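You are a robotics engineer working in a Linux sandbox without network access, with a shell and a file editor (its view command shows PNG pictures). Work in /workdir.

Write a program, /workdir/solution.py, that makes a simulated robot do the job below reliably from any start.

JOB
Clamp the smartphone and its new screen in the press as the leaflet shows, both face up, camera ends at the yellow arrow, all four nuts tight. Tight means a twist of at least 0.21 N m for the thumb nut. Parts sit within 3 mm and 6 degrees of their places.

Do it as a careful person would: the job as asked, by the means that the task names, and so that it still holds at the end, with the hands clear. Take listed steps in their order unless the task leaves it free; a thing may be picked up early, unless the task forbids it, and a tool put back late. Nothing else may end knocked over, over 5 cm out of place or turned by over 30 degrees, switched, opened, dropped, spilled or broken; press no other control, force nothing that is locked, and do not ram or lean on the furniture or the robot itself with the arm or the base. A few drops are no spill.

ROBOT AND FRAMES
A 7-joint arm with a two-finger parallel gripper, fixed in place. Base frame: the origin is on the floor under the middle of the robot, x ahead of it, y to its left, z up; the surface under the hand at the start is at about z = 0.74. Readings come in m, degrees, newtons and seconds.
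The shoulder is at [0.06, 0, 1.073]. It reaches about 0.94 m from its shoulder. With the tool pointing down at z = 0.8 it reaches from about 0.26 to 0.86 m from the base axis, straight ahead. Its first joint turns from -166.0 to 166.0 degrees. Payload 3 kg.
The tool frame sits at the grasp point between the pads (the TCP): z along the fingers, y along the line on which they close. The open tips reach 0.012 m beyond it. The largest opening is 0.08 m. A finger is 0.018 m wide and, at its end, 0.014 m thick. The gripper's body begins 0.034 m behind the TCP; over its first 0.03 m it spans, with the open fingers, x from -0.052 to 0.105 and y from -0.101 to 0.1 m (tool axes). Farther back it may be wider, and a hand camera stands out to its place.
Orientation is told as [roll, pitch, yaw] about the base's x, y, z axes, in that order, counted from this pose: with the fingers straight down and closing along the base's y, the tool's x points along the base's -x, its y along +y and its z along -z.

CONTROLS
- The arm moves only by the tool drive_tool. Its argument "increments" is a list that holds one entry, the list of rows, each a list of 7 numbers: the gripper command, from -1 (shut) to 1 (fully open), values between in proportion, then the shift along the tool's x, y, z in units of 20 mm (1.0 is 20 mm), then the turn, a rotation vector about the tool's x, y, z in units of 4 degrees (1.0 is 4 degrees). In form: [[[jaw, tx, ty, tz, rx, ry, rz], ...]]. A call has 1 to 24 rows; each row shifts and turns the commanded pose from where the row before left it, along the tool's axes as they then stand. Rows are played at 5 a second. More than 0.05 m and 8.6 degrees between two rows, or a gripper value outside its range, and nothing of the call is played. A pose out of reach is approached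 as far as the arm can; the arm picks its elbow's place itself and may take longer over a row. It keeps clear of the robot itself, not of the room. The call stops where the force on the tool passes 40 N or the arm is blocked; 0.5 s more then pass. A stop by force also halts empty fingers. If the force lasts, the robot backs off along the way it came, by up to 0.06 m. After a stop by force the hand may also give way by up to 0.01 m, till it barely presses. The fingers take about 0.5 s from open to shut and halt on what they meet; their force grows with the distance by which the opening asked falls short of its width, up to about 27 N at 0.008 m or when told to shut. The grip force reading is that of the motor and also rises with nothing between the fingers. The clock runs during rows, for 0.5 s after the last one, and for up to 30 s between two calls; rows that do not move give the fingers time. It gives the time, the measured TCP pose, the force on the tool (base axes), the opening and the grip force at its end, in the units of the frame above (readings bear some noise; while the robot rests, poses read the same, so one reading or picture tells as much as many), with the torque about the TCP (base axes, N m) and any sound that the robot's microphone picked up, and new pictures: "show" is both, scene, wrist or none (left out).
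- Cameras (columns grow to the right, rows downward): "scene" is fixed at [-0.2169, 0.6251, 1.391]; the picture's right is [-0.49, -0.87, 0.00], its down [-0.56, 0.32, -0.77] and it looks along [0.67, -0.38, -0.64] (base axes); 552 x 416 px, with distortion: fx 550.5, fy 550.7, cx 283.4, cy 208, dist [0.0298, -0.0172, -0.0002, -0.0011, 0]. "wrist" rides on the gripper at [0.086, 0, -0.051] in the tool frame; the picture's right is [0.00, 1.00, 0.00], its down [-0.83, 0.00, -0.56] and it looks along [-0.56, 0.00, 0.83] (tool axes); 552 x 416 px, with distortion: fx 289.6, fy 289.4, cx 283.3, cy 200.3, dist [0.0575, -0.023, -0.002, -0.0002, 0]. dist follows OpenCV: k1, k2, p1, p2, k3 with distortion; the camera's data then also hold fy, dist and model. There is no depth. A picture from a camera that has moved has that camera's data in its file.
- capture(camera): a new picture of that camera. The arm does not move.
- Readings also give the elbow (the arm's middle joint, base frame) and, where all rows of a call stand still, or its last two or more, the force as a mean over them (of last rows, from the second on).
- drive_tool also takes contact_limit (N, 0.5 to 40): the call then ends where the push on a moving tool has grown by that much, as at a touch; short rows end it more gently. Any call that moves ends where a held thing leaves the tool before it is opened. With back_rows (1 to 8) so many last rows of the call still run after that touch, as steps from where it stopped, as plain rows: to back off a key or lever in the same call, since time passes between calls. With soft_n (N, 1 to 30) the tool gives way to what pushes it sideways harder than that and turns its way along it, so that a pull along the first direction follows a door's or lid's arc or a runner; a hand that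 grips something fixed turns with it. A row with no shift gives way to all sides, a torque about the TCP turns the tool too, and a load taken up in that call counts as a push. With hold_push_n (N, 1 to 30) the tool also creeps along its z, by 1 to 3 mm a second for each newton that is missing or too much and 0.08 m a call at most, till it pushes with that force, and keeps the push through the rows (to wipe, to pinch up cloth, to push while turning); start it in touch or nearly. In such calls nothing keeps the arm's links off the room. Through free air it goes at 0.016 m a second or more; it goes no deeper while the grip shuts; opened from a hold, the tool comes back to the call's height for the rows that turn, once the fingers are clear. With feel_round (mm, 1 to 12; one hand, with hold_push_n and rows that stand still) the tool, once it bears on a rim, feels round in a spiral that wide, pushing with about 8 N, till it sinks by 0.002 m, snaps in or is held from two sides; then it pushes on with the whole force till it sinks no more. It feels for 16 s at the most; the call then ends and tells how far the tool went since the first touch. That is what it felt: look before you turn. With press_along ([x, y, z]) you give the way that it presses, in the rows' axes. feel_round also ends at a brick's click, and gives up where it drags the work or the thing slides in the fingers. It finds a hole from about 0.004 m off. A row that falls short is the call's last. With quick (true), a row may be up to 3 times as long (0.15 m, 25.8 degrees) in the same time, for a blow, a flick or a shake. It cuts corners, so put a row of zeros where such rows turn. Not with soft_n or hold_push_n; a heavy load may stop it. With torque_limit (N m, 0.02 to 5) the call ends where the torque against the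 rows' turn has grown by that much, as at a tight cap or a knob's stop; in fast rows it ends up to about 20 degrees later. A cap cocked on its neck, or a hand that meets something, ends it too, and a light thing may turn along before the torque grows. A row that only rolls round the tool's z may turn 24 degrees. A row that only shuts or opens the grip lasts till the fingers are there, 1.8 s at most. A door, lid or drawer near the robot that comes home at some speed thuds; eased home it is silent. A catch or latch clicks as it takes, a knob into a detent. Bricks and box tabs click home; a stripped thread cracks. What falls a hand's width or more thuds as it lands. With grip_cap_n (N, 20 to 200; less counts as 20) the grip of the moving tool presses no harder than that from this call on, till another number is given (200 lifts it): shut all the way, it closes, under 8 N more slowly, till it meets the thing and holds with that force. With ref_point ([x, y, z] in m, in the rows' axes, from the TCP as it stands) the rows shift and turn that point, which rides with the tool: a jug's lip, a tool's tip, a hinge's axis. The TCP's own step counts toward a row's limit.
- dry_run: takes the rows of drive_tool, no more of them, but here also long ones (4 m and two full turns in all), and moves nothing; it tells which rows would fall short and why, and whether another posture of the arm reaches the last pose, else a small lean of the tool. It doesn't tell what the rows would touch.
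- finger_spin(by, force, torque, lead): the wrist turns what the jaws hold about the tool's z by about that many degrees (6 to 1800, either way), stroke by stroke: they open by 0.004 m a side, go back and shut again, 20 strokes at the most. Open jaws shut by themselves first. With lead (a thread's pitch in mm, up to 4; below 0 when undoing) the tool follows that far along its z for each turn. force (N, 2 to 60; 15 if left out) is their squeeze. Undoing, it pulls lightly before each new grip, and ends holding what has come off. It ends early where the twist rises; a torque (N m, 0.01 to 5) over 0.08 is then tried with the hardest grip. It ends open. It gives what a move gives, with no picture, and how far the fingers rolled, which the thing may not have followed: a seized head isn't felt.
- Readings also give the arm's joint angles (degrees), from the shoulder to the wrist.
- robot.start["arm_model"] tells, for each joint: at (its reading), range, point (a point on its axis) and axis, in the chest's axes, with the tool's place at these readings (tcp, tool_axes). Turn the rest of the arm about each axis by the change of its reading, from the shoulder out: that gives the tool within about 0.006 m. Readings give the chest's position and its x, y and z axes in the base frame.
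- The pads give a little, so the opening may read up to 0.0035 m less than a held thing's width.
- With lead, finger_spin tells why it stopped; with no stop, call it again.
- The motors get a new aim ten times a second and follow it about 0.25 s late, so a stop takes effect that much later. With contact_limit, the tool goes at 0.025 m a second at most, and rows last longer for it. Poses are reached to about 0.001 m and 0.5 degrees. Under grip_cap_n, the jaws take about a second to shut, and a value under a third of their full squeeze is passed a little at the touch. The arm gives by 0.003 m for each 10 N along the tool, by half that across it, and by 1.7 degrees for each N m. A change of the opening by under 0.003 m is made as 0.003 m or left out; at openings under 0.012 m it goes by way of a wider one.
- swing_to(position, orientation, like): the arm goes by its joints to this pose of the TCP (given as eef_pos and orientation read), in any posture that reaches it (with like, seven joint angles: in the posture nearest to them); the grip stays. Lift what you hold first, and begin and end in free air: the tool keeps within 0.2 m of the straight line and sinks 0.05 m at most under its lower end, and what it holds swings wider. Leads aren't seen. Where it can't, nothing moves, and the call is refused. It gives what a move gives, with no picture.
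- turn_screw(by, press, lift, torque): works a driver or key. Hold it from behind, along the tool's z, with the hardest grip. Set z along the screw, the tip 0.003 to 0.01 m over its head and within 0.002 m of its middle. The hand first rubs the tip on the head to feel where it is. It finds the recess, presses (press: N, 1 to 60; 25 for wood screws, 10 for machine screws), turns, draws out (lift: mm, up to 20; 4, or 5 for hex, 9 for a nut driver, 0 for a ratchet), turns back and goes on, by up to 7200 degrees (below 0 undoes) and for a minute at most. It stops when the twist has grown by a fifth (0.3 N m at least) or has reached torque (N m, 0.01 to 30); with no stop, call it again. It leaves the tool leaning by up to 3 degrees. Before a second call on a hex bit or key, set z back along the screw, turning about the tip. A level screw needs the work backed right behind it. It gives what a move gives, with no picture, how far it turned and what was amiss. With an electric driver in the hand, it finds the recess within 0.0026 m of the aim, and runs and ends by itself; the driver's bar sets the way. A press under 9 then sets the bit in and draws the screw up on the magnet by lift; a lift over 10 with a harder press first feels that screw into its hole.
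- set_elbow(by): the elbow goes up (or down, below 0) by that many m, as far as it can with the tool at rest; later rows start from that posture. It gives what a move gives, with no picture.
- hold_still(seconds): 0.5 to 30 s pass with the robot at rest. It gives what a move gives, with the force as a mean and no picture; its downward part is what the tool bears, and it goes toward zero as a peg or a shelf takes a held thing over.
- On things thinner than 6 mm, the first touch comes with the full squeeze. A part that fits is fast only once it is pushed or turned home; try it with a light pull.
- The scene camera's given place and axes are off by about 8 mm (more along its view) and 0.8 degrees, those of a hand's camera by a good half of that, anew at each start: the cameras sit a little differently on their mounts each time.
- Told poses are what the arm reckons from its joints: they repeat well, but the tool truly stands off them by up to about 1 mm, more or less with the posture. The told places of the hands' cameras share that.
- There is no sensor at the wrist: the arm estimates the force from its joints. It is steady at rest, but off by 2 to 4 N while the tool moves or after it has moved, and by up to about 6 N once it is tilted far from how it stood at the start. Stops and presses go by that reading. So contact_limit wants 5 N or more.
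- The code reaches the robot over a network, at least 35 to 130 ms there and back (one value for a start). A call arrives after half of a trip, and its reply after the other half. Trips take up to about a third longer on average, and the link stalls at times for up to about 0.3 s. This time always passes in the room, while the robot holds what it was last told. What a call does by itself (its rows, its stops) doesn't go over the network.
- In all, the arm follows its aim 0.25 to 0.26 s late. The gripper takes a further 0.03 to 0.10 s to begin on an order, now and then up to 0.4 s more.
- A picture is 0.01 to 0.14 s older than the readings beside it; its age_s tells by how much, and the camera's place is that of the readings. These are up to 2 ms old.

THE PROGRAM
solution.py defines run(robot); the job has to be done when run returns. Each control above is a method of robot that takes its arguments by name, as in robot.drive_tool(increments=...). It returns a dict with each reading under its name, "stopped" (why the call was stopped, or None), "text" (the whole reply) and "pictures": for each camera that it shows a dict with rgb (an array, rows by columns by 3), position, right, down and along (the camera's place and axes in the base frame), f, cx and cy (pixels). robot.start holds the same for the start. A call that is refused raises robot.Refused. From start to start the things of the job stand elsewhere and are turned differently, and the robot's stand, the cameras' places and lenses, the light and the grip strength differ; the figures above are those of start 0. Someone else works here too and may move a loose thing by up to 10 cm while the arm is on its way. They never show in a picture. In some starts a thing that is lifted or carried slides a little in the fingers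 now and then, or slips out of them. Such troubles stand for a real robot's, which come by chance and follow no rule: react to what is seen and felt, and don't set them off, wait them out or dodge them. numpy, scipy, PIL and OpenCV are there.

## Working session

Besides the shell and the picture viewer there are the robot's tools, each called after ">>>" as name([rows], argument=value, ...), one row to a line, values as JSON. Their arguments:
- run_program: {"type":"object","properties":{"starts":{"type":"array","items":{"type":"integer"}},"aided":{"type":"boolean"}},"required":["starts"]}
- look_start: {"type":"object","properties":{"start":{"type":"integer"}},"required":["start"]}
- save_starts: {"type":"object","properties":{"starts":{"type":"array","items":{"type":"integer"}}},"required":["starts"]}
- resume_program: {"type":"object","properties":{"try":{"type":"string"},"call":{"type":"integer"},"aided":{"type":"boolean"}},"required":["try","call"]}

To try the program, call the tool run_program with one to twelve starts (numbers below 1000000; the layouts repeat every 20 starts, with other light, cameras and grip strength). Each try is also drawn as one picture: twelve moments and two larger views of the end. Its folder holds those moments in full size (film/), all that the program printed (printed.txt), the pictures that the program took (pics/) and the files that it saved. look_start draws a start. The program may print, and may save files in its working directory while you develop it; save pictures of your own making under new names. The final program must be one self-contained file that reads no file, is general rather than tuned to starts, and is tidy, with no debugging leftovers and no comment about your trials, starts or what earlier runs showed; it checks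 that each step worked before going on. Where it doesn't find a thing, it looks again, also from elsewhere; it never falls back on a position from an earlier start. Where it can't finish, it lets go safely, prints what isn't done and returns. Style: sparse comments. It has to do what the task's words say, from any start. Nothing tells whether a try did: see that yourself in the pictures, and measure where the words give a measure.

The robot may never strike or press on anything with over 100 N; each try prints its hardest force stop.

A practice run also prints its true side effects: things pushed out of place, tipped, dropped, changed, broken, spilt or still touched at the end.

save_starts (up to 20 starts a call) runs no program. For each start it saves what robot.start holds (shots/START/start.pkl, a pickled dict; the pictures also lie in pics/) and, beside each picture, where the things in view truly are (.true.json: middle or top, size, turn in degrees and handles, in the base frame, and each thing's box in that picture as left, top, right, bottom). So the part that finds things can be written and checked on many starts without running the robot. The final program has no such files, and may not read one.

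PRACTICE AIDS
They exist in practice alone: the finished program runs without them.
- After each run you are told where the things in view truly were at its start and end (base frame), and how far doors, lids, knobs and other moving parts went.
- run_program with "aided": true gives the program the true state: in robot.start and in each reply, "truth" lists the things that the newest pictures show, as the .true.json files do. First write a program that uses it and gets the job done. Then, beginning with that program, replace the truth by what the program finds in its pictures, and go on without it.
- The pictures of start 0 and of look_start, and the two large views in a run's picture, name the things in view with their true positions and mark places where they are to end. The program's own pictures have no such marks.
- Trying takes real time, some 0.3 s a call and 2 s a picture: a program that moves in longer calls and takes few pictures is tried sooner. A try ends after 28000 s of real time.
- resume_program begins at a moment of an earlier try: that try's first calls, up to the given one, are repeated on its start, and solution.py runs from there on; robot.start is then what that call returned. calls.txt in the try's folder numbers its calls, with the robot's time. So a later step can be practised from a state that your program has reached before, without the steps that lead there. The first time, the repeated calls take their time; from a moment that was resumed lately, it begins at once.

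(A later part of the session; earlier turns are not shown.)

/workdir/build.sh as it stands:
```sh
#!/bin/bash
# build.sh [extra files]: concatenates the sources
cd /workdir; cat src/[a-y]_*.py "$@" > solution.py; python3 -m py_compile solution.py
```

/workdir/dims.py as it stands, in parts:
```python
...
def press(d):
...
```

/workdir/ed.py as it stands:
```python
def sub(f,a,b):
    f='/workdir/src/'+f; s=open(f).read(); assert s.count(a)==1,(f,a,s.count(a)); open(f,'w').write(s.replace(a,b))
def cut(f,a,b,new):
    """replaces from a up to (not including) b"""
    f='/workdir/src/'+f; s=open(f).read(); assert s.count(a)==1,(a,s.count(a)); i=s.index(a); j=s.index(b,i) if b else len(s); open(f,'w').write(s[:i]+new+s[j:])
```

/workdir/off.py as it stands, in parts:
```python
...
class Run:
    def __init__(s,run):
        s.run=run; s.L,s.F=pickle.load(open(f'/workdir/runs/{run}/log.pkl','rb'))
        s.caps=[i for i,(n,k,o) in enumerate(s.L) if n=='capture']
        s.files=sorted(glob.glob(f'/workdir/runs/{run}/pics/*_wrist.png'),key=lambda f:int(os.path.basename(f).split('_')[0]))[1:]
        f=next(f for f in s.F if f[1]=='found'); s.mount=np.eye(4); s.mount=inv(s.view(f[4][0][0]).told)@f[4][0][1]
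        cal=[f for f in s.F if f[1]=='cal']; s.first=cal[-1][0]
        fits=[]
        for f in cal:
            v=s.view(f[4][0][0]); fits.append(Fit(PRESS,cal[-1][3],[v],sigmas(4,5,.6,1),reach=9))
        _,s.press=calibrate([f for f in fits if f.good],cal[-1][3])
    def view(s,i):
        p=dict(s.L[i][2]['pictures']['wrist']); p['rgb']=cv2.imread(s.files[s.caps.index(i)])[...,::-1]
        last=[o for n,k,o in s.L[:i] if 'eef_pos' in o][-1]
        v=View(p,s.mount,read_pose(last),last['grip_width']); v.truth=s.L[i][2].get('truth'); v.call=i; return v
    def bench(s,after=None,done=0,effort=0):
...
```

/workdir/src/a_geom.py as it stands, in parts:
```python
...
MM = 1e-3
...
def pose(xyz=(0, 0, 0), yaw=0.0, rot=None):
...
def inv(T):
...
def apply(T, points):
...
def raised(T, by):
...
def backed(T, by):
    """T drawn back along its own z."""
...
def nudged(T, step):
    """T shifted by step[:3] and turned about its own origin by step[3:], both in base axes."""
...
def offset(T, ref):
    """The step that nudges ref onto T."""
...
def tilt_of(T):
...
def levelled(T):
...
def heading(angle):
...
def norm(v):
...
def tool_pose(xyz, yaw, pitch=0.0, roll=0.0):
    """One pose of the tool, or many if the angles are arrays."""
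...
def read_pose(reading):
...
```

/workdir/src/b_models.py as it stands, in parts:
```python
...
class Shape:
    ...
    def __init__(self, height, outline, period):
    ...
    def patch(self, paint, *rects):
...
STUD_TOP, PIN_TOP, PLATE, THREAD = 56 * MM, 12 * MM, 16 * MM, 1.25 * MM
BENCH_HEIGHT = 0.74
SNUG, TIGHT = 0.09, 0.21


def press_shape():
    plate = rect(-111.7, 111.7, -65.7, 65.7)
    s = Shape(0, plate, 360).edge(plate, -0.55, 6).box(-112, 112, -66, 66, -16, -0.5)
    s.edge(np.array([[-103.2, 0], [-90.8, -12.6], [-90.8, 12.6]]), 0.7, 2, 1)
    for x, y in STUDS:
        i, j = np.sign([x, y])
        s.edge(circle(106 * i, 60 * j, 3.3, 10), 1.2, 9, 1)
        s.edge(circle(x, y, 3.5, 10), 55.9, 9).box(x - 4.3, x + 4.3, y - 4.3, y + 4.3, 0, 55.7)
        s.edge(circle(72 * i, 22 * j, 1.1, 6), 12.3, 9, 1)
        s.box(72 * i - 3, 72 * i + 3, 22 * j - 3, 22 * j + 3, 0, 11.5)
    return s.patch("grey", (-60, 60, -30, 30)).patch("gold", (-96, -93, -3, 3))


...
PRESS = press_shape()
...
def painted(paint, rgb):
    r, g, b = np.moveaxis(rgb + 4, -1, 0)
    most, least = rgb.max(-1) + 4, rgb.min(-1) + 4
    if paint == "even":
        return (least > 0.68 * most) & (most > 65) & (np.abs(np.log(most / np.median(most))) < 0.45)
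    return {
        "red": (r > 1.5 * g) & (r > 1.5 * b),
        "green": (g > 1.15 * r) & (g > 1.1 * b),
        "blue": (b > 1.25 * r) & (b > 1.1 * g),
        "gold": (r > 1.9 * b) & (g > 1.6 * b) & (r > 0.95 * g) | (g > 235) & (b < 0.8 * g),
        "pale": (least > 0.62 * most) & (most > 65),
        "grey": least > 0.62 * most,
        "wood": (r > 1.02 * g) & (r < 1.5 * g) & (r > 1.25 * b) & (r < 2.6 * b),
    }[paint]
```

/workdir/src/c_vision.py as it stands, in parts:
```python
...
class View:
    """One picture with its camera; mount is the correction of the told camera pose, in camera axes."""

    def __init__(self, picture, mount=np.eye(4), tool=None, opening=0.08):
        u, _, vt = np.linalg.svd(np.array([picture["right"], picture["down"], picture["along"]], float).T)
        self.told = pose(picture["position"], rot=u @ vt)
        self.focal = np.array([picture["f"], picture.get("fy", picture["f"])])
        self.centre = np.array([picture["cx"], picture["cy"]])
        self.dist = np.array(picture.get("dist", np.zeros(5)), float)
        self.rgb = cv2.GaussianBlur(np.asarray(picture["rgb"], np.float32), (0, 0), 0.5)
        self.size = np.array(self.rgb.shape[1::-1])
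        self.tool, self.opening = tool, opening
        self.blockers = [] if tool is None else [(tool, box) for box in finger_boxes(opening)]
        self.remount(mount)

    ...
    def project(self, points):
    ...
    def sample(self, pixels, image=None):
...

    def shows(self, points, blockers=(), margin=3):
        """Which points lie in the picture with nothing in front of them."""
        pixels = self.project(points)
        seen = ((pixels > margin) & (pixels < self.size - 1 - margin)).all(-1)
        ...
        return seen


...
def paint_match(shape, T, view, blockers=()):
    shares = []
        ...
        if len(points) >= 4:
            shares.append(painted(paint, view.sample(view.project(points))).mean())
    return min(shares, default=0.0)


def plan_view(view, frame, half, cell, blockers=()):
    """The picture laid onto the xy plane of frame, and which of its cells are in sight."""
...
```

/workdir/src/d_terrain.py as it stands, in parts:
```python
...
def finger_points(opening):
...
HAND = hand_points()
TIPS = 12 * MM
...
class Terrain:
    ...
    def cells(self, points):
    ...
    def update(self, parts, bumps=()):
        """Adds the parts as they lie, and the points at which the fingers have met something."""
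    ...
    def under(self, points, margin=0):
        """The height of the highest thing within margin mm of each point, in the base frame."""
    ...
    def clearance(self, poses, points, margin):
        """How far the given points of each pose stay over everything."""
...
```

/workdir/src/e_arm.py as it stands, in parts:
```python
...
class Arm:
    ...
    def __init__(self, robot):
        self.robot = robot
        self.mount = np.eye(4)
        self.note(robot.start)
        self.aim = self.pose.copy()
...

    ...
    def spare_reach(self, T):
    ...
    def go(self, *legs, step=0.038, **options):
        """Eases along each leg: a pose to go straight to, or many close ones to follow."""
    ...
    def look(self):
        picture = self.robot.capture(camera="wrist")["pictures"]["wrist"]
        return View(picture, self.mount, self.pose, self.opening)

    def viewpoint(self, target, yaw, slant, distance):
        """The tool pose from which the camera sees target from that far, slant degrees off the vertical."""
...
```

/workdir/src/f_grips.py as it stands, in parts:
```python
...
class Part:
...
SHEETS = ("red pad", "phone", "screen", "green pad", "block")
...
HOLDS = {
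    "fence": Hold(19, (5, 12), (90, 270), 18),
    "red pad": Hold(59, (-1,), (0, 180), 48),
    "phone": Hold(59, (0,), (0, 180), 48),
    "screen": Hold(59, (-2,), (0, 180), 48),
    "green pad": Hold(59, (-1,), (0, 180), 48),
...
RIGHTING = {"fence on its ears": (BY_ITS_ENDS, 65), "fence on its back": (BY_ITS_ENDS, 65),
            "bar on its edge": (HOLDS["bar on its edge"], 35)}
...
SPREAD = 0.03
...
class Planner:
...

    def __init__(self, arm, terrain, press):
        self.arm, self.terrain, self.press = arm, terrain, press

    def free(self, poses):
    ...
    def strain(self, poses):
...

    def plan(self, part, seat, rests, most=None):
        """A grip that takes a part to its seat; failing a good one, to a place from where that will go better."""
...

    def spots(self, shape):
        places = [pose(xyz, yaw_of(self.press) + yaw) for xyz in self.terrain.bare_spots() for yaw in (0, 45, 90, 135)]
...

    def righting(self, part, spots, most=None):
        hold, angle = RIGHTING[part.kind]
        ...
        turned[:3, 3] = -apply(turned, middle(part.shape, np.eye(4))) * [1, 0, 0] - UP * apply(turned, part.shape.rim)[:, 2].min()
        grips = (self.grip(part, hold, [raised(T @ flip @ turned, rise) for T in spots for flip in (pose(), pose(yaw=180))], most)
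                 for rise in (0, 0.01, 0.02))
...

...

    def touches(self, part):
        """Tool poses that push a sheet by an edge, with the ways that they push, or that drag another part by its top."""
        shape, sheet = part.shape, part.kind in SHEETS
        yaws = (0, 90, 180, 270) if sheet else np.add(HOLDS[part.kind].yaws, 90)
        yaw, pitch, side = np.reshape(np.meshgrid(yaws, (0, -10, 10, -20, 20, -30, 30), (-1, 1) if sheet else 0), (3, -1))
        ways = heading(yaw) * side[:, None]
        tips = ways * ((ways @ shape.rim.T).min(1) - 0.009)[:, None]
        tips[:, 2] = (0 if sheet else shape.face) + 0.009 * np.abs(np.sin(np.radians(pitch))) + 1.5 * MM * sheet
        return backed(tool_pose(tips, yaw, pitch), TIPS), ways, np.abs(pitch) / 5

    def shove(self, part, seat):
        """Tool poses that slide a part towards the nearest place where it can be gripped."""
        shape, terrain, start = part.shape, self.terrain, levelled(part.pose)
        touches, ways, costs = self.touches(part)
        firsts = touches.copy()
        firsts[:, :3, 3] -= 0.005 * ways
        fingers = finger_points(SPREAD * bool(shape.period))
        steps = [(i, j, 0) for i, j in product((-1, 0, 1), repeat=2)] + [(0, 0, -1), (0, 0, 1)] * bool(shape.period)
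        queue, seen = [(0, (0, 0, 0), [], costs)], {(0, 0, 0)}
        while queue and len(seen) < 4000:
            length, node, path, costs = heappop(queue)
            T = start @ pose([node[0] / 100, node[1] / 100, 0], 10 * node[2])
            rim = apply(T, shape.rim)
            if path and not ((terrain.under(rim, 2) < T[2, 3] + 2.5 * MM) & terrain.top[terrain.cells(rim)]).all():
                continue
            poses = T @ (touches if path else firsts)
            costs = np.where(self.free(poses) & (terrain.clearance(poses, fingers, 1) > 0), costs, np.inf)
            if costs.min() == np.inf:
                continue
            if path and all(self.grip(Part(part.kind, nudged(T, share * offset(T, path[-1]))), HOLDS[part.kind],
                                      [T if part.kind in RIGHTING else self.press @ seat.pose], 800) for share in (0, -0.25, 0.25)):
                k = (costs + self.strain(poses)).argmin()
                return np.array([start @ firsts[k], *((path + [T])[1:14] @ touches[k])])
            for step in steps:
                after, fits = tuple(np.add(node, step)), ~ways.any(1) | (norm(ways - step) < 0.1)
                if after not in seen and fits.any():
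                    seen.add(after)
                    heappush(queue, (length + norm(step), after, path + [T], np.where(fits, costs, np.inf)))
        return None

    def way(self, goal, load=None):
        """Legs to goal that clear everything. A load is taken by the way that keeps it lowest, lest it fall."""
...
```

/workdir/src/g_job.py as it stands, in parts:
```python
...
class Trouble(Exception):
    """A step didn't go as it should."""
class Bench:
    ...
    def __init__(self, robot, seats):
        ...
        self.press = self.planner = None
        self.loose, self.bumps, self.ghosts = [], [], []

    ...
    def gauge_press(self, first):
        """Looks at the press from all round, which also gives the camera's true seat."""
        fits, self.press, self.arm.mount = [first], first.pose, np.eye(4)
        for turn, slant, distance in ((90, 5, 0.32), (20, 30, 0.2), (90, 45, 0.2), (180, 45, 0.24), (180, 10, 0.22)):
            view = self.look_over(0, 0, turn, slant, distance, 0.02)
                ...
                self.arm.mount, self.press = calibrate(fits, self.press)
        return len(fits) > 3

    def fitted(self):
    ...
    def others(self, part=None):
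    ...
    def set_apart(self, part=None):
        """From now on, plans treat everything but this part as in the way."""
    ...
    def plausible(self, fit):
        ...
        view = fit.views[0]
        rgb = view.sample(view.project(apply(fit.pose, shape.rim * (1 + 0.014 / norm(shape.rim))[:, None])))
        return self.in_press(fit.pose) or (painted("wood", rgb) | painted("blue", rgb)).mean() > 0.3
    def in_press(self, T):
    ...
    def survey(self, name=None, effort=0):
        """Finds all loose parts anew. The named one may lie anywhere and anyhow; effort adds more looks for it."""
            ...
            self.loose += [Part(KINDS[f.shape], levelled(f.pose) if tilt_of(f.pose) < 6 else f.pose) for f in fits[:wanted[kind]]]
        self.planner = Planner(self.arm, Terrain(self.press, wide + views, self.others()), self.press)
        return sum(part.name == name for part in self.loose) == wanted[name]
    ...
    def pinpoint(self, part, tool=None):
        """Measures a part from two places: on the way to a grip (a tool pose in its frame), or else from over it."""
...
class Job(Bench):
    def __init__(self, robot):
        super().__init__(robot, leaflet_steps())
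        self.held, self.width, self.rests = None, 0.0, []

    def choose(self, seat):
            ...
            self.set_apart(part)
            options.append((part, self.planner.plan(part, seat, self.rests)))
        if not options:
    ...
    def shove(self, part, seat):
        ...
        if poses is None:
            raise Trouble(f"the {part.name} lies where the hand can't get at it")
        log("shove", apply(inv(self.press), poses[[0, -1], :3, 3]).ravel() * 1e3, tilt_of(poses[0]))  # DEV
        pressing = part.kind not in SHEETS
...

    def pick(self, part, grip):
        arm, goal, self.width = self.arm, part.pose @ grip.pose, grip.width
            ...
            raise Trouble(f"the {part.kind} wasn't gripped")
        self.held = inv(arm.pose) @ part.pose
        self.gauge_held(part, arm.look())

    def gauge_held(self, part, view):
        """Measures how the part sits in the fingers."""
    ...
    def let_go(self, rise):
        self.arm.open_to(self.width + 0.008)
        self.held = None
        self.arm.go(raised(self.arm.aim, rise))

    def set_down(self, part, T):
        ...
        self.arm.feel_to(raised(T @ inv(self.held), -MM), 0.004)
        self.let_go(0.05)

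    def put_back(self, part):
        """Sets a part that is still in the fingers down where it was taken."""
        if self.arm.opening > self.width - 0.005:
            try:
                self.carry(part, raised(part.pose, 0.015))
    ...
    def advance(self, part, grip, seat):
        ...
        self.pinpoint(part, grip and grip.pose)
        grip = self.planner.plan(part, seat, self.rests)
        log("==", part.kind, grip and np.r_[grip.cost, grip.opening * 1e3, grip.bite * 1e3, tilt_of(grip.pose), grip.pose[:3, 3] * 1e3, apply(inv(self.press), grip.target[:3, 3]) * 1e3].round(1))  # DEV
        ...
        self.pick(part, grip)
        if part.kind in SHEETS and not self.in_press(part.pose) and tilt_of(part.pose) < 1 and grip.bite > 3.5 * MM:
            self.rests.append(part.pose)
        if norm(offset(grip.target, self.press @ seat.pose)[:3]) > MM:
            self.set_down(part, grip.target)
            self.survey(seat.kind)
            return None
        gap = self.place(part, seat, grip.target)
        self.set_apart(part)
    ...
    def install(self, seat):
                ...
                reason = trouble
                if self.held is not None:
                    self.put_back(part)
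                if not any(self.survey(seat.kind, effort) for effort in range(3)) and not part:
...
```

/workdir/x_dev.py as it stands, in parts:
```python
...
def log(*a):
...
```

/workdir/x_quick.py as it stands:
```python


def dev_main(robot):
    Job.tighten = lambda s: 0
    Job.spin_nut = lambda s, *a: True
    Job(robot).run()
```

View /workdir/v/a.png

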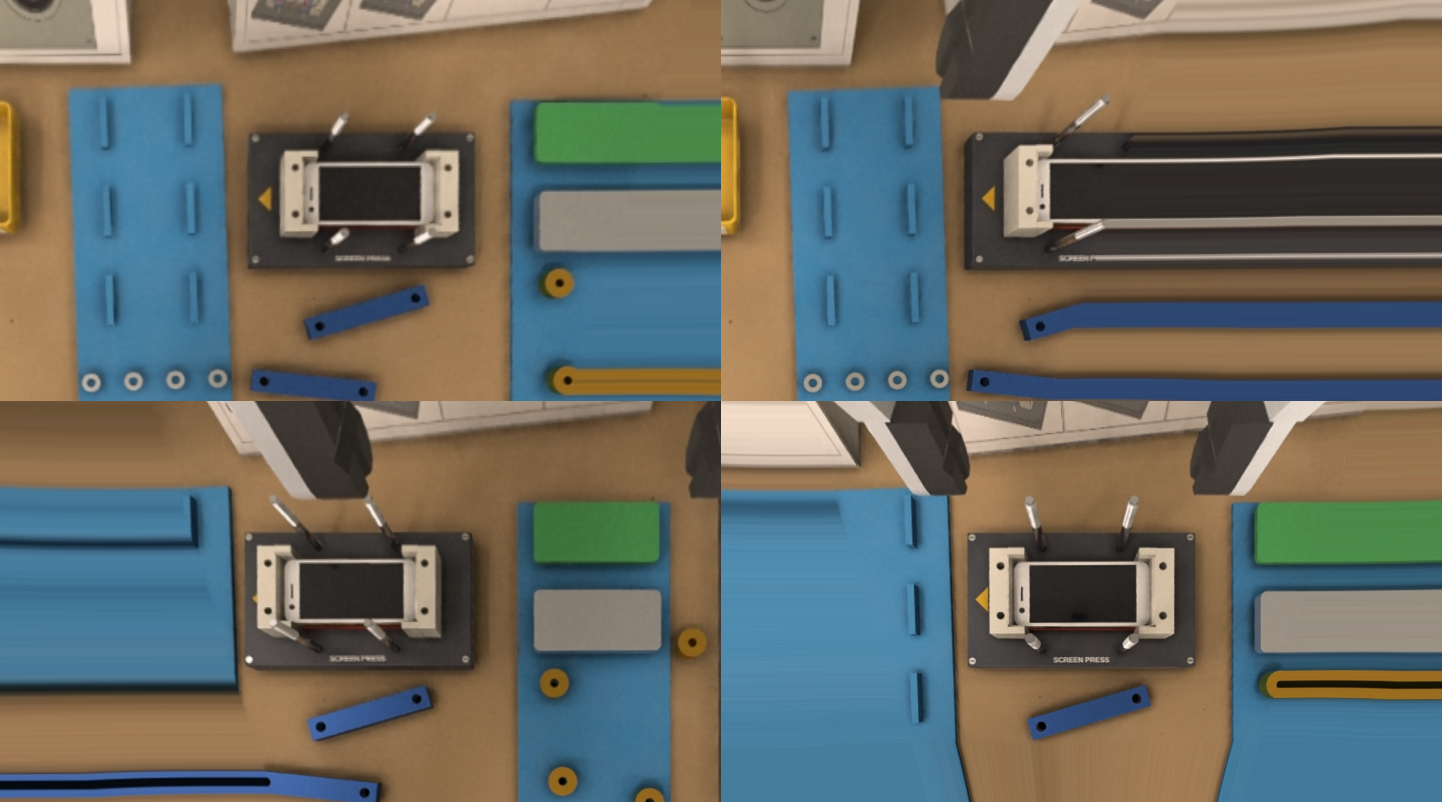

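```bash
cd /workdir && ls runs | tr '\n' ' '; cat > t17.py <<'E'
from off import *
seen=set()
for run in sorted(os.listdir('runs'))[::-1]:
    st=run.split('start')[-1]
    if st in seen or int(run[:3])<11: continue
    try:
        R=Run(run)
    except Exception as e: continue
    seen.add(st)
    cal=[f for f in R.F if f[1]=='cal']
    pl=[];wd=[]
    for f in cal:
        v=R.view(f[4][0][0])
        pl.append(np.median(v.sample(v.project(apply(R.press,PRESS.patches['grey']))),0))
    v=R.view([i for i in R.caps if i>R.first][0]); im,sn=plan_view(v,R.press@pose([0,0,-PLATE]),(.3,.2),2*MM); px=im[sn]; w=np.median(px[painted('wood',px)],0); bl=np.median(px[painted('blue',px)],0)
    p=np.mean(pl,0)
    print(run,'plate',p.round(),(p/p[1]).round(2),np.std([q[0]/q[2] for q in pl]).round(3),'wood',w.round(),(w/w[1]).round(2),'bal',((w/w[1])/(p/p[1])).round(2),((bl/bl[1])/(p/p[1])).round(2))
E
python3 t17.py
```

```text
002_start1 003_start0 004_start0 005_start0 006_start22 006_start24 006_start27 006_start29 006_start32 006_start35 007_start27 008_start20 009_start20 010_start20 011_start20 012_start20 013_start20 014_start20 015_start22 015_start24 015_start27 015_start32 016_start41 016_start43 016_start51 016_start57 017_start43 018_start43 019_start55 020_start42 020_start45 020_start46 020_start48 020_start49 020_start55 021_start53 021_start54 021_start56 021_start58 021_start59 021_start69 022_start69 023_start69 021_start69 plate [43. 46. 47.] [0.92 1.   1.02] 0.009 wood [92. 80. 56.] [1.15 1.   0.7 ] bal [1.25 1.   0.69] [0.52 1.   1.32]
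021_start59 plate [65. 63. 63.] [1.04 1.   1.  ] 0.01 wood [130. 101.  71.] [1.28 1.   0.7 ] bal [1.23 1.   0.7 ] [0.53 1.   1.3 ]
021_start58 plate [64. 60. 58.] [1.07 1.   0.97] 0.006 wood [133. 103.  70.] [1.3  1.   0.68] bal [1.21 1.   0.7 ] [0.54 1.   1.31]
021_start56 plate [45. 45. 46.] [0.99 1.   1.01] 0.008 wood [98. 81. 57.] [1.21 1.   0.7 ] bal [1.23 1.   0.69] [0.52 1.   1.31]
021_start54 plate [48. 48. 49.] [1.01 1.   1.02] 0.015 wood [100.  81.  57.] [1.24 1.   0.71] bal [1.23 1.   0.69] [0.53 1.   1.32]
021_start53 plate [48. 53. 56.] [0.92 1.   1.06] 0.007 wood [101.  89.  65.] [1.13 1.   0.73] bal [1.24 1.   0.69] [0.56 1.   1.32]
020_start55 plate [42. 46. 48.] [0.91 1.   1.04] 0.007 wood [95. 84. 60.] [1.13 1.   0.72] bal [1.24 1.   0.69] [0.54 1.   1.29]
020_start49 plate [51. 53. 53.] [0.97 1.   1.01] 0.009 wood [111.  93.  66.] [1.2  1.   0.71] bal [1.23 1.   0.7 ] [0.53 1.   1.31]
020_start48 plate [47. 54. 58.] [0.87 1.   1.07] 0.011 wood [93. 85. 63.] [1.09 1.   0.73] bal [1.25 1.   0.68] [0.55 1.   1.3 ]
020_start46 plate [47. 50. 54.] [0.93 1.   1.07] 0.011 wood [100.  86.  64.] [1.16 1.   0.74] bal [1.25 1.   0.69] [0.54 1.   1.3 ]
020_start45 plate [60. 61. 64.] [0.99 1.   1.04] 0.005 wood [132. 108.  78.] [1.22 1.   0.72] bal [1.23 1.   0.69] [0.53 1.   1.3 ]
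020_start42 plate [41. 44. 46.] [0.92 1.   1.04] 0.009 wood [95. 83. 60.] [1.14 1.   0.72] bal [1.24 1.   0.69] [0.53 1.   1.29]
016_start57 plate [55. 57. 57.] [0.98 1.   1.  ] 0.011 wood [115.  96.  67.] [1.2 1.  0.7] bal [1.23 1.   0.7 ] [0.54 1.   1.3 ]
016_start51 plate [59. 60. 60.] [0.97 1.   0.99] 0.012 wood [109.  90.  61.] [1.21 1.   0.68] bal [1.24 1.   0.69] [0.56 1.   1.34]
016_start43 plate [49. 52. 52.] [0.95 1.   1.01] 0.009 wood [102.  87.  61.] [1.17 1.   0.71] bal [1.24 1.   0.7 ] [0.52 1.   1.31]
016_start41 plate [45. 49. 54.] [0.93 1.   1.11] 0.013 wood [106.  92.  70.] [1.15 1.   0.76] bal [1.23 1.   0.69] [0.53 1.   1.27]
015_start32 plate [49. 52. 54.] [0.94 1.   1.04] 0.011 wood [93. 80. 57.] [1.17 1.   0.72] bal [1.24 1.   0.69] [0.54 1.   1.3 ]
015_start27 plate [45. 48. 50.] [0.95 1.   1.05] 0.01 wood [97. 82. 60.] [1.17 1.   0.73] bal [1.24 1.   0.69] [0.53 1.   1.32]
015_start24 plate [60. 65. 67.] [0.93 1.   1.03] 0.007 wood [142. 124.  89.] [1.15 1.   0.72] bal [1.24 1.   0.7 ] [0.54 1.   1.29]
015_start22 plate [60. 61. 61.] [0.98 1.   1.01] 0.009 wood [113.  93.  65.] [1.21 1.   0.7 ] bal [1.23 1.   0.69] [0.53 1.   1.3 ]
```

```bash
cd /workdir && cat > e1.py <<'E'
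from ed import *
sub('b_models.py','s.patch("grey", (-60, 60, -30, 30))','s.patch("grey", (88, 104, -45, 45), (-104, -88, 22, 48), (-104, -88, -48, -22))')
sub('b_models.py','(r > 1.25 * b) & (r < 2.6 * b)','(r > 1.33 * b) & (r < 2.6 * b)')
sub('b_models.py','BENCH_HEIGHT = 0.74\n','BENCH_HEIGHT = 0.74\nPLATE_COLOUR = np.array([0.96, 1, 1.03])\n')
sub('c_vision.py','def __init__(self, picture, mount=np.eye(4), tool=None, opening=0.08):','def __init__(self, picture, mount=np.eye(4), tool=None, opening=0.08, tint=1.0):')
sub('c_vision.py','np.asarray(picture["rgb"], np.float32), (0, 0), 0.5)','np.float32(picture["rgb"] / tint), (0, 0), 0.5)')
sub('e_arm.py','        self.mount = np.eye(4)\n','        self.mount, self.tint = np.eye(4), 1.0\n')
sub('e_arm.py','self.pose, self.opening)\n\n    def viewpoint','self.pose, self.opening, self.tint)\n\n    def viewpoint')
sub('g_job.py','''which also gives the camera's true seat."""
        fits, self.press, self.arm.mount = [first], first.pose, np.eye(4)
''','''which also gives the camera's true seat and its colour cast."""
        fits, self.press, self.arm.mount = [first], first.pose, np.eye(4)
''')
sub('g_job.py','''        return len(fits) > 3
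''','''        if len(fits) > 3:
            grey = np.median(np.vstack([f.views[0].colours(apply(f.pose, PRESS.patches["grey"])) for f in fits]), 0)
            self.arm.tint = grey / grey[1] / PLATE_COLOUR
        return len(fits) > 3
''')
sub('c_vision.py','''    def shows(self''','''    def colours(self, points):
        return self.sample(self.project(points))

    def shows(self''')
sub('c_vision.py','painted(paint, view.sample(view.project(points)))','painted(paint, view.colours(points))')
sub('g_job.py','view.sample(view.project(apply(fit.pose, shape.rim * (1 + 0.014 / norm(shape.rim))[:, None])))','view.colours(apply(fit.pose, shape.rim * (1 + 0.014 / norm(shape.rim))[:, None]))')

cut('f_grips.py','    def plan(self','    def spots(self','''    def plan(self, part, seat):
        """A grip that takes a part to its seat; failing a good one, to a place from where that will go better."""
        if part.kind in RIGHTING:
            return self.righting(part, self.spots(part.shape)) or self.relay(part, seat)
        direct = self.grip(part, HOLDS[part.kind], [self.press @ seat.pose])
        if direct and direct.cost < 8:
            return direct
        relay = self.relay(part, seat)
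        return relay if relay and (not direct or relay.cost + 4 < direct.cost) else direct

    def relay(self, part, seat):
        """A grip that takes a part to free rails or a bare spot, where it can be had with a plain one."""
        hold = HOLDS[part.kind]

        def handy(T):
            there = Part(part.kind, T)
            grip = self.righting(there, [T]) if part.kind in RIGHTING else self.grip(there, hold, [self.press @ seat.pose], 400)
            return grip and (part.kind in RIGHTING or grip.cost < 10)

        rests = [T for T in self.rests if part.kind in SHEETS and self.terrain.clearance(T, part.shape.rim, 8) > 0]
        return self.grip(part, hold, list(filter(handy, rests)) or list(filter(handy, self.spots(part.shape))))

''')
sub('f_grips.py','''    def __init__(self, arm, terrain, press):
        self.arm, self.terrain, self.press = arm, terrain, press
''','''    def __init__(self, arm, terrain, press, rests):
        self.arm, self.terrain, self.press, self.rests = arm, terrain, press, rests
''')
sub('f_grips.py','def righting(self, part, spots, most=None):','def righting(self, part, spots):')
sub('f_grips.py','pose(yaw=180))], most)','pose(yaw=180))])')
cut('f_grips.py','    def touches(self','    def way(self','''    def touches(self, part):
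        """Tool poses that push a sheet by an edge, with the ways that they push, or that drag another part by its top."""
        shape, sheet = part.shape, part.kind in SHEETS
        yaws = (0, 90, 180, 270) if sheet else np.add(HOLDS[part.kind].yaws, 90)
        options = np.meshgrid(yaws, range(-40, 41, 5), *(((-1, 1), range(-3, 4)) if sheet else (0, 0)))
        yaw, pitch, side, aside = np.reshape(options, (4, -1))
        ways = heading(yaw) * side[:, None]
        tips = ways * ((ways @ shape.rim.T).min(1) - 0.009)[:, None] + heading(yaw + 90) * aside[:, None] * shape.rim.max(0) / 5
        tips[:, 2] = (MM if sheet else shape.face) + 0.009 * np.abs(np.sin(np.radians(pitch)))
        return backed(tool_pose(tips, yaw, pitch), TIPS), ways, np.abs(pitch) / 5 + np.abs(aside)

    def shove(self, part, seat):
        """Tool poses that slide a part towards the nearest place where it can be gripped; a sheet stays on its rails."""
        shape, terrain, start, sheet = part.shape, self.terrain, levelled(part.pose), part.kind in SHEETS
        touches, ways, costs = self.touches(part)
        firsts = touches.copy()
        firsts[:, :3, 3] -= 0.005 * ways
        fingers = finger_points(SPREAD * bool(shape.period))
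        steps = [(i, j, 0) for i, j in product((-1, 0, 1), repeat=2)] + [(0, 0, -1), (0, 0, 1)] * bool(shape.period)
        queue, seen = [(0, (0, 0, 0), [], costs)], {(0, 0, 0)}
        while queue and len(seen) < 4000:
            length, node, path, costs = heappop(queue)
            T = start @ pose(np.r_[node[:2], 0] * (0.004 if sheet else 0.01), 10 * node[2])
            rim = apply(T, shape.rim)
            if path and not ((terrain.under(rim, 2) < T[2, 3] + 2.5 * MM) & terrain.top[terrain.cells(rim)]).all():
                continue
            poses = T @ (touches if path else firsts)
            costs = np.where(self.free(poses) & (terrain.clearance(poses, fingers, 1) > -0.5 * MM), costs, np.inf)
            if costs.min() == np.inf or (sheet and length > 4):
                continue
            if path and all(self.can_take(Part(part.kind, nudged(T, share * offset(T, path[-1]))), seat) for share in (0, -0.25, 0.25)):
                k = (costs + self.strain(poses)).argmin()
                return np.array([start @ firsts[k], *((path + [T])[1:14] @ touches[k])])
            for step in steps:
                after, fits = tuple(np.add(node, step)), ~ways.any(1) | (norm(ways - step) < 0.1)
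                if after not in seen and fits.any():
                    seen.add(after)
                    heappush(queue, (length + norm(step), after, path + [T], np.where(fits, costs, np.inf)))
        return None

    def can_take(self, part, seat):
        if part.kind in SHEETS:
            grip = self.plan(part, seat)
            return grip and grip.bite > 0.4 * part.shape.face
        return self.grip(part, HOLDS[part.kind], [part.pose if part.kind in RIGHTING else self.press @ seat.pose], 800)

''')
sub('g_job.py','self.loose, self.bumps, self.ghosts = [], [], []','self.loose, self.bumps, self.ghosts, self.rests = [], [], [], []')
sub('g_job.py','self.others()), self.press)','self.others()), self.press, self.rests)')
sub('g_job.py','self.held, self.width, self.rests = None, 0.0, []','self.load = self.held = None\n        self.width = 0.0')
sub('g_job.py','self.planner.plan(part, seat, self.rests)))','self.planner.plan(part, seat)))')
sub('g_job.py','grip = self.planner.plan(part, seat, self.rests)','grip = self.planner.plan(part, seat)')
sub('g_job.py','''            raise Trouble(f"the {part.name} lies where the hand can't get at it")
        log("shove"''','''            return self.make_room(part, seat)
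        log("shove"''')
sub('g_job.py','''    def pick(self''','''    def make_room(self, part, seat):
        """Sets aside the neighbour that keeps the fingers from a part."""
        for other in sorted(self.loose, key=lambda p: norm(apply(p.pose, p.shape.rim) - part.pose[:3, 3]).min())[:4]:
            self.planner.terrain.update([p for p in self.others(part) if p is not other], self.bumps)
            if other is not part and (self.planner.plan(part, seat) or self.planner.shove(part, seat) is not None):
                self.pinpoint(other)
                grip = self.planner.relay(other, next(s for s in self.seats if s.kind == other.name))
                log("room", other.kind, bool(grip))  # DEV
                if grip:
                    self.pick(other, grip)
                    return self.set_down(other, grip.target)
        raise Trouble(f"the {part.name} lies where the hand can't get at it")

    def pick(self''')
sub('g_job.py','''        self.held = inv(arm.pose) @ part.pose
        self.gauge_held(part, arm.look())
''','''        self.load, self.held = part, inv(arm.pose) @ part.pose
        self.gauge_held(part, arm.look())
        if part.kind in SHEETS and not self.in_press(part.pose) and tilt_of(part.pose) < 1:
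            self.rests.append(part.pose)
''')
sub('g_job.py','''        if part.kind in SHEETS and not self.in_press(part.pose) and tilt_of(part.pose) < 1 and grip.bite > 3.5 * MM:
            self.rests.append(part.pose)
        if norm(offset(grip.target, self.press @ seat.pose)[:3]) > MM:
            self.set_down(part, grip.target)
            self.survey(seat.kind)
            return None
''','''        if norm(offset(grip.target, self.press @ seat.pose)[:3]) > MM:
            return self.set_down(part, grip.target)
''')
sub('g_job.py','''        self.let_go(0.05)

    def put_back(self, part):
        """Sets a part that is still in the fingers down where it was taken."""
''','''        self.let_go(0.05)
        self.survey(part.name)

    def put_back(self, part):
        """Sets a part that is still in the fingers down where it was taken."""
''')
sub('g_job.py','        self.held = None\n        self.arm.go(raised(self.arm.aim, rise))','        self.load = self.held = None\n        self.arm.go(raised(self.arm.aim, rise))')
sub('g_job.py','''                if self.held is not None:
                    self.put_back(part)''','''                if self.load:
                    self.put_back(self.load)''')
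s=open('off.py').read()
s=s.replace("v=View(p,s.mount,read_pose(last),last['grip_width'])","v=View(p,s.mount,read_pose(last),last['grip_width'],s.tint)").replace("s.run=run;","s.run=run; s.tint=1.0;")
s=s.replace("    def view(s,i):","        g=np.median(np.vstack([f.views[0].colours(apply(f.pose,PRESS.patches['grey'])) for f in fits]),0); s.tint=g/g[1]/PLATE_COLOUR\n    def view(s,i):")
open('off.py','w').write(s)
E
python3 e1.py && ./build.sh x_dev.py x_quick.py && cat dev.py | head -20 && time python3 off.py 020_start55 020_start42 020_start49 021_start59 021_start58
```

```text
import sys,os,glob,pickle,json
_src=''.join(open(f).read() for f in sorted(glob.glob('/workdir/src/[a-y]_*.py')))
exec(compile(_src,'SRC','exec'))
from mont import mont
np.set_printoptions(precision=3,suppress=True,linewidth=170)
def load(run):
    """views with truth from a recorded log"""
    out=[]; last=None
    for name,k,o in pickle.load(open(f'/workdir/runs/{run}/log.pkl','rb')):
        if 'eef_pos' in o: last=o
        if name=='capture' and k['camera']=='wrist':
            v=View(o['pictures']['wrist'],tool=read_pose(last),opening=last['grip_width']); v.truth=o.get('truth'); out.append(v)
    return out
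def bgr(v,s=1):
    im=np.clip(v.rgb[...,::-1],0,255).astype(np.uint8)
    return cv2.resize(im,None,fx=s,fy=s,interpolation=cv2.INTER_CUBIC) if s!=1 else im.copy()
020_start55 17
    green pad [221.  75.  -5.] cost 8.5 open 71 bite 4.5 [-48.   0.  -3.] [  5.  -4. 180.] [-226.   33.   -2.] 0.8
    bar no grip [ 47. 102. -15.] [-74.  99.   8.] 7.0
    nut [349. -59. -15.] cost 4.8 open 40 bite 11.1 [0. 0. 3.] [-20.   0.  -0.] [-38.  50.  37.] 0.2
    nut [ 317. -129.  -14.] cost 5.2 open 40 bite 10.4 [-0.  0.  4.] [-20.   0.  -0.] [ 38. -50.  37.] 0.1
020_start42 17
    red pad [-232.   82.   -5.] cost 3.0 open 71 bite 5.0 [30.  0. -1.] [  0.   0. 180.] [ -75. -172.  -16.] 0.7
    bar [ 82.  82. -15.] cost 4.8 open 34 bite 8.5 [  0. -48.   1.] [ 0.  0. 90.] [-38.   0.  25.] 0.1
020_start49 17
    red pad [-242.   88.   -5.] cost 4.4 open 71 bite 5.0 [36. -0. -1.] [ -5.   0. 180.] [  76. -129.  -16.] 0.7
021_start59 17
    green pad [251.  79.  -5.] cost 15.7 open 71 bite 2.1 [-48.   0.  -0.] [ 15.  -4. 180.] [-223.  -50.   -6.] 0.9
021_start58 17
    red pad [-215.   80.   -6.] cost 13.0 open 71 bite 1.4 [ 6. -0. -0.] [  0.  -6. 180.] [-0.  0.  0.] 0.7
    green pad no grip [235.  67.  -6.] None 9.9
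    bar [   8. -111.  -15.] cost 4.8 open 34 bite 7.0 [-0. -6.  2.] [ 0. -4. 90.] [38.  0. 25.] 0.1
real	1m59.603s
user	1m57.910s
sys	0m1.948s
```

View /workdir/v/a.png

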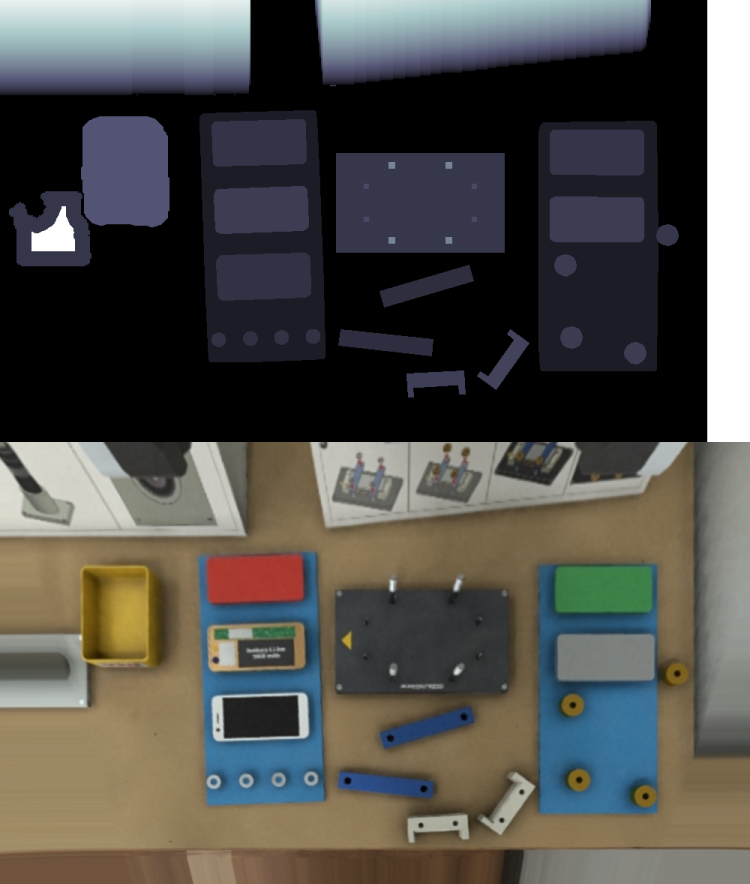

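```bash
cd /workdir && cat > e2.py <<'E'
from ed import *
sub('f_grips.py','''        rests = [T for T in self.rests if part.kind in SHEETS and self.terrain.clearance(T, part.shape.rim, 8) > 0]
''','''        rests = self.rests + [levelled(part.pose) @ pose([x, y, 0]) for x, y in product((-0.014, 0.014), (-0.01, 0, 0.01))]
        rests = [T for T in rests if part.kind in SHEETS and 0 < self.terrain.clearance(T, part.shape.rim, 8) < 0.014
                 and T[2, 3] < self.press[2, 3]]
''')
sub('d_terrain.py','count=4','count=8')
E
python3 e2.py; cat > t18.py <<'E'
from off import *
R=Run('021_start58'); J=R.bench()
for seat in J.seats:
    if seat.kind=='green pad': break
    part=[p for p in J.loose if p.name==seat.kind][0]; J.loose.remove(part); seat.done=True
    if seat.kind in SHEETS: J.rests.append(part.pose)
part=[p for p in J.loose if p.name=='green pad'][0]
J.set_apart(part); P=J.planner; T=P.terrain
t,w,c=P.touches(part); poses=levelled(part.pose)@t; poses[:,:3,3]-=.005*w@part.pose[:3,:3].T
f=finger_points(SPREAD)
for k in np.flatnonzero(w[:,1]<-.5):
    if P.arm.spare_reach(poses[k])>-.003: print('way',w[k].round(),((t[k]@[0,0,TIPS,1])[:3]*1e3).round(),'tilt',round(tilt_of(poses[k])),'reach %.0f hand %.0f fing %.1f'%(P.arm.spare_reach(poses[k])*1e3,T.clearance(poses[k],HAND,3)*1e3,T.clearance(poses[k],f,1)*1e3))
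for d in (4,7,8,9,11,12,13,16):
    t0=time.time(); g=P.plan(Part(part.kind,part.pose@pose([0,-d*MM,0])),seat); print(d,g and (round(g.cost,1),round(g.bite*1e3,1),g.opening),round(time.time()-t0,1))
E
python3 t18.py
```

```text
way [-0. -1. -0.] [ 0. 39.  7.] tilt 40 reach 1 hand -23 fing 7.4
way [-0. -1. -0.] [-12.  39.   7.] tilt 40 reach 5 hand -23 fing 7.4
way [-0. -1. -0.] [-25.  39.   7.] tilt 40 reach 9 hand -23 fing 7.4
way [-0. -1. -0.] [-37.  39.   7.] tilt 40 reach 13 hand -23 fing 7.4
way [-0. -1. -0.] [-12.  39.   6.] tilt 35 reach -1 hand -14 fing 7.4
way [-0. -1. -0.] [-25.  39.   6.] tilt 35 reach 3 hand -14 fing 7.4
way [-0. -1. -0.] [-37.  39.   6.] tilt 35 reach 7 hand -14 fing 7.4
way [-0. -1. -0.] [-37.  39.   5.] tilt 30 reach -0 hand -5 fing 7.4
way [-0. -1.  0.] [-37.  39.   5.] tilt 30 reach -0 hand 34 fing 7.4
way [-0. -1.  0.] [-37.  39.   6.] tilt 35 reach 7 hand 28 fing 7.4
way [-0. -1.  0.] [-25.  39.   6.] tilt 35 reach 3 hand 28 fing 7.4
way [-0. -1.  0.] [-12.  39.   6.] tilt 35 reach -1 hand 29 fing 7.4
way [-0. -1.  0.] [-37.  39.   7.] tilt 40 reach 13 hand 23 fing 7.4
way [-0. -1.  0.] [-25.  39.   7.] tilt 40 reach 9 hand 23 fing 7.4
way [-0. -1.  0.] [-12.  39.   7.] tilt 40 reach 5 hand 23 fing 7.4
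way [-0. -1.  0.] [ 0. 39.  7.] tilt 40 reach 1 hand 23 fing 7.4
4 None 0.9
7 (np.float64(23.5), np.float64(0.7), np.float64(0.066)) 1.0
8 (np.float64(20.5), np.float64(1.4), np.float64(0.066)) 0.9
9 (np.float64(20.0), np.float64(1.4), np.float64(0.066)) 0.8
11 (np.float64(19.2), np.float64(2.3), np.float64(0.062)) 0.7
12 (np.float64(24.1), np.float64(1.1), np.float64(0.062)) 0.7
13 None 0.6
16 None 0.6
```

```bash
cd /workdir && ./build.sh x_dev.py x_quick.py
```

```text
(no output)
```

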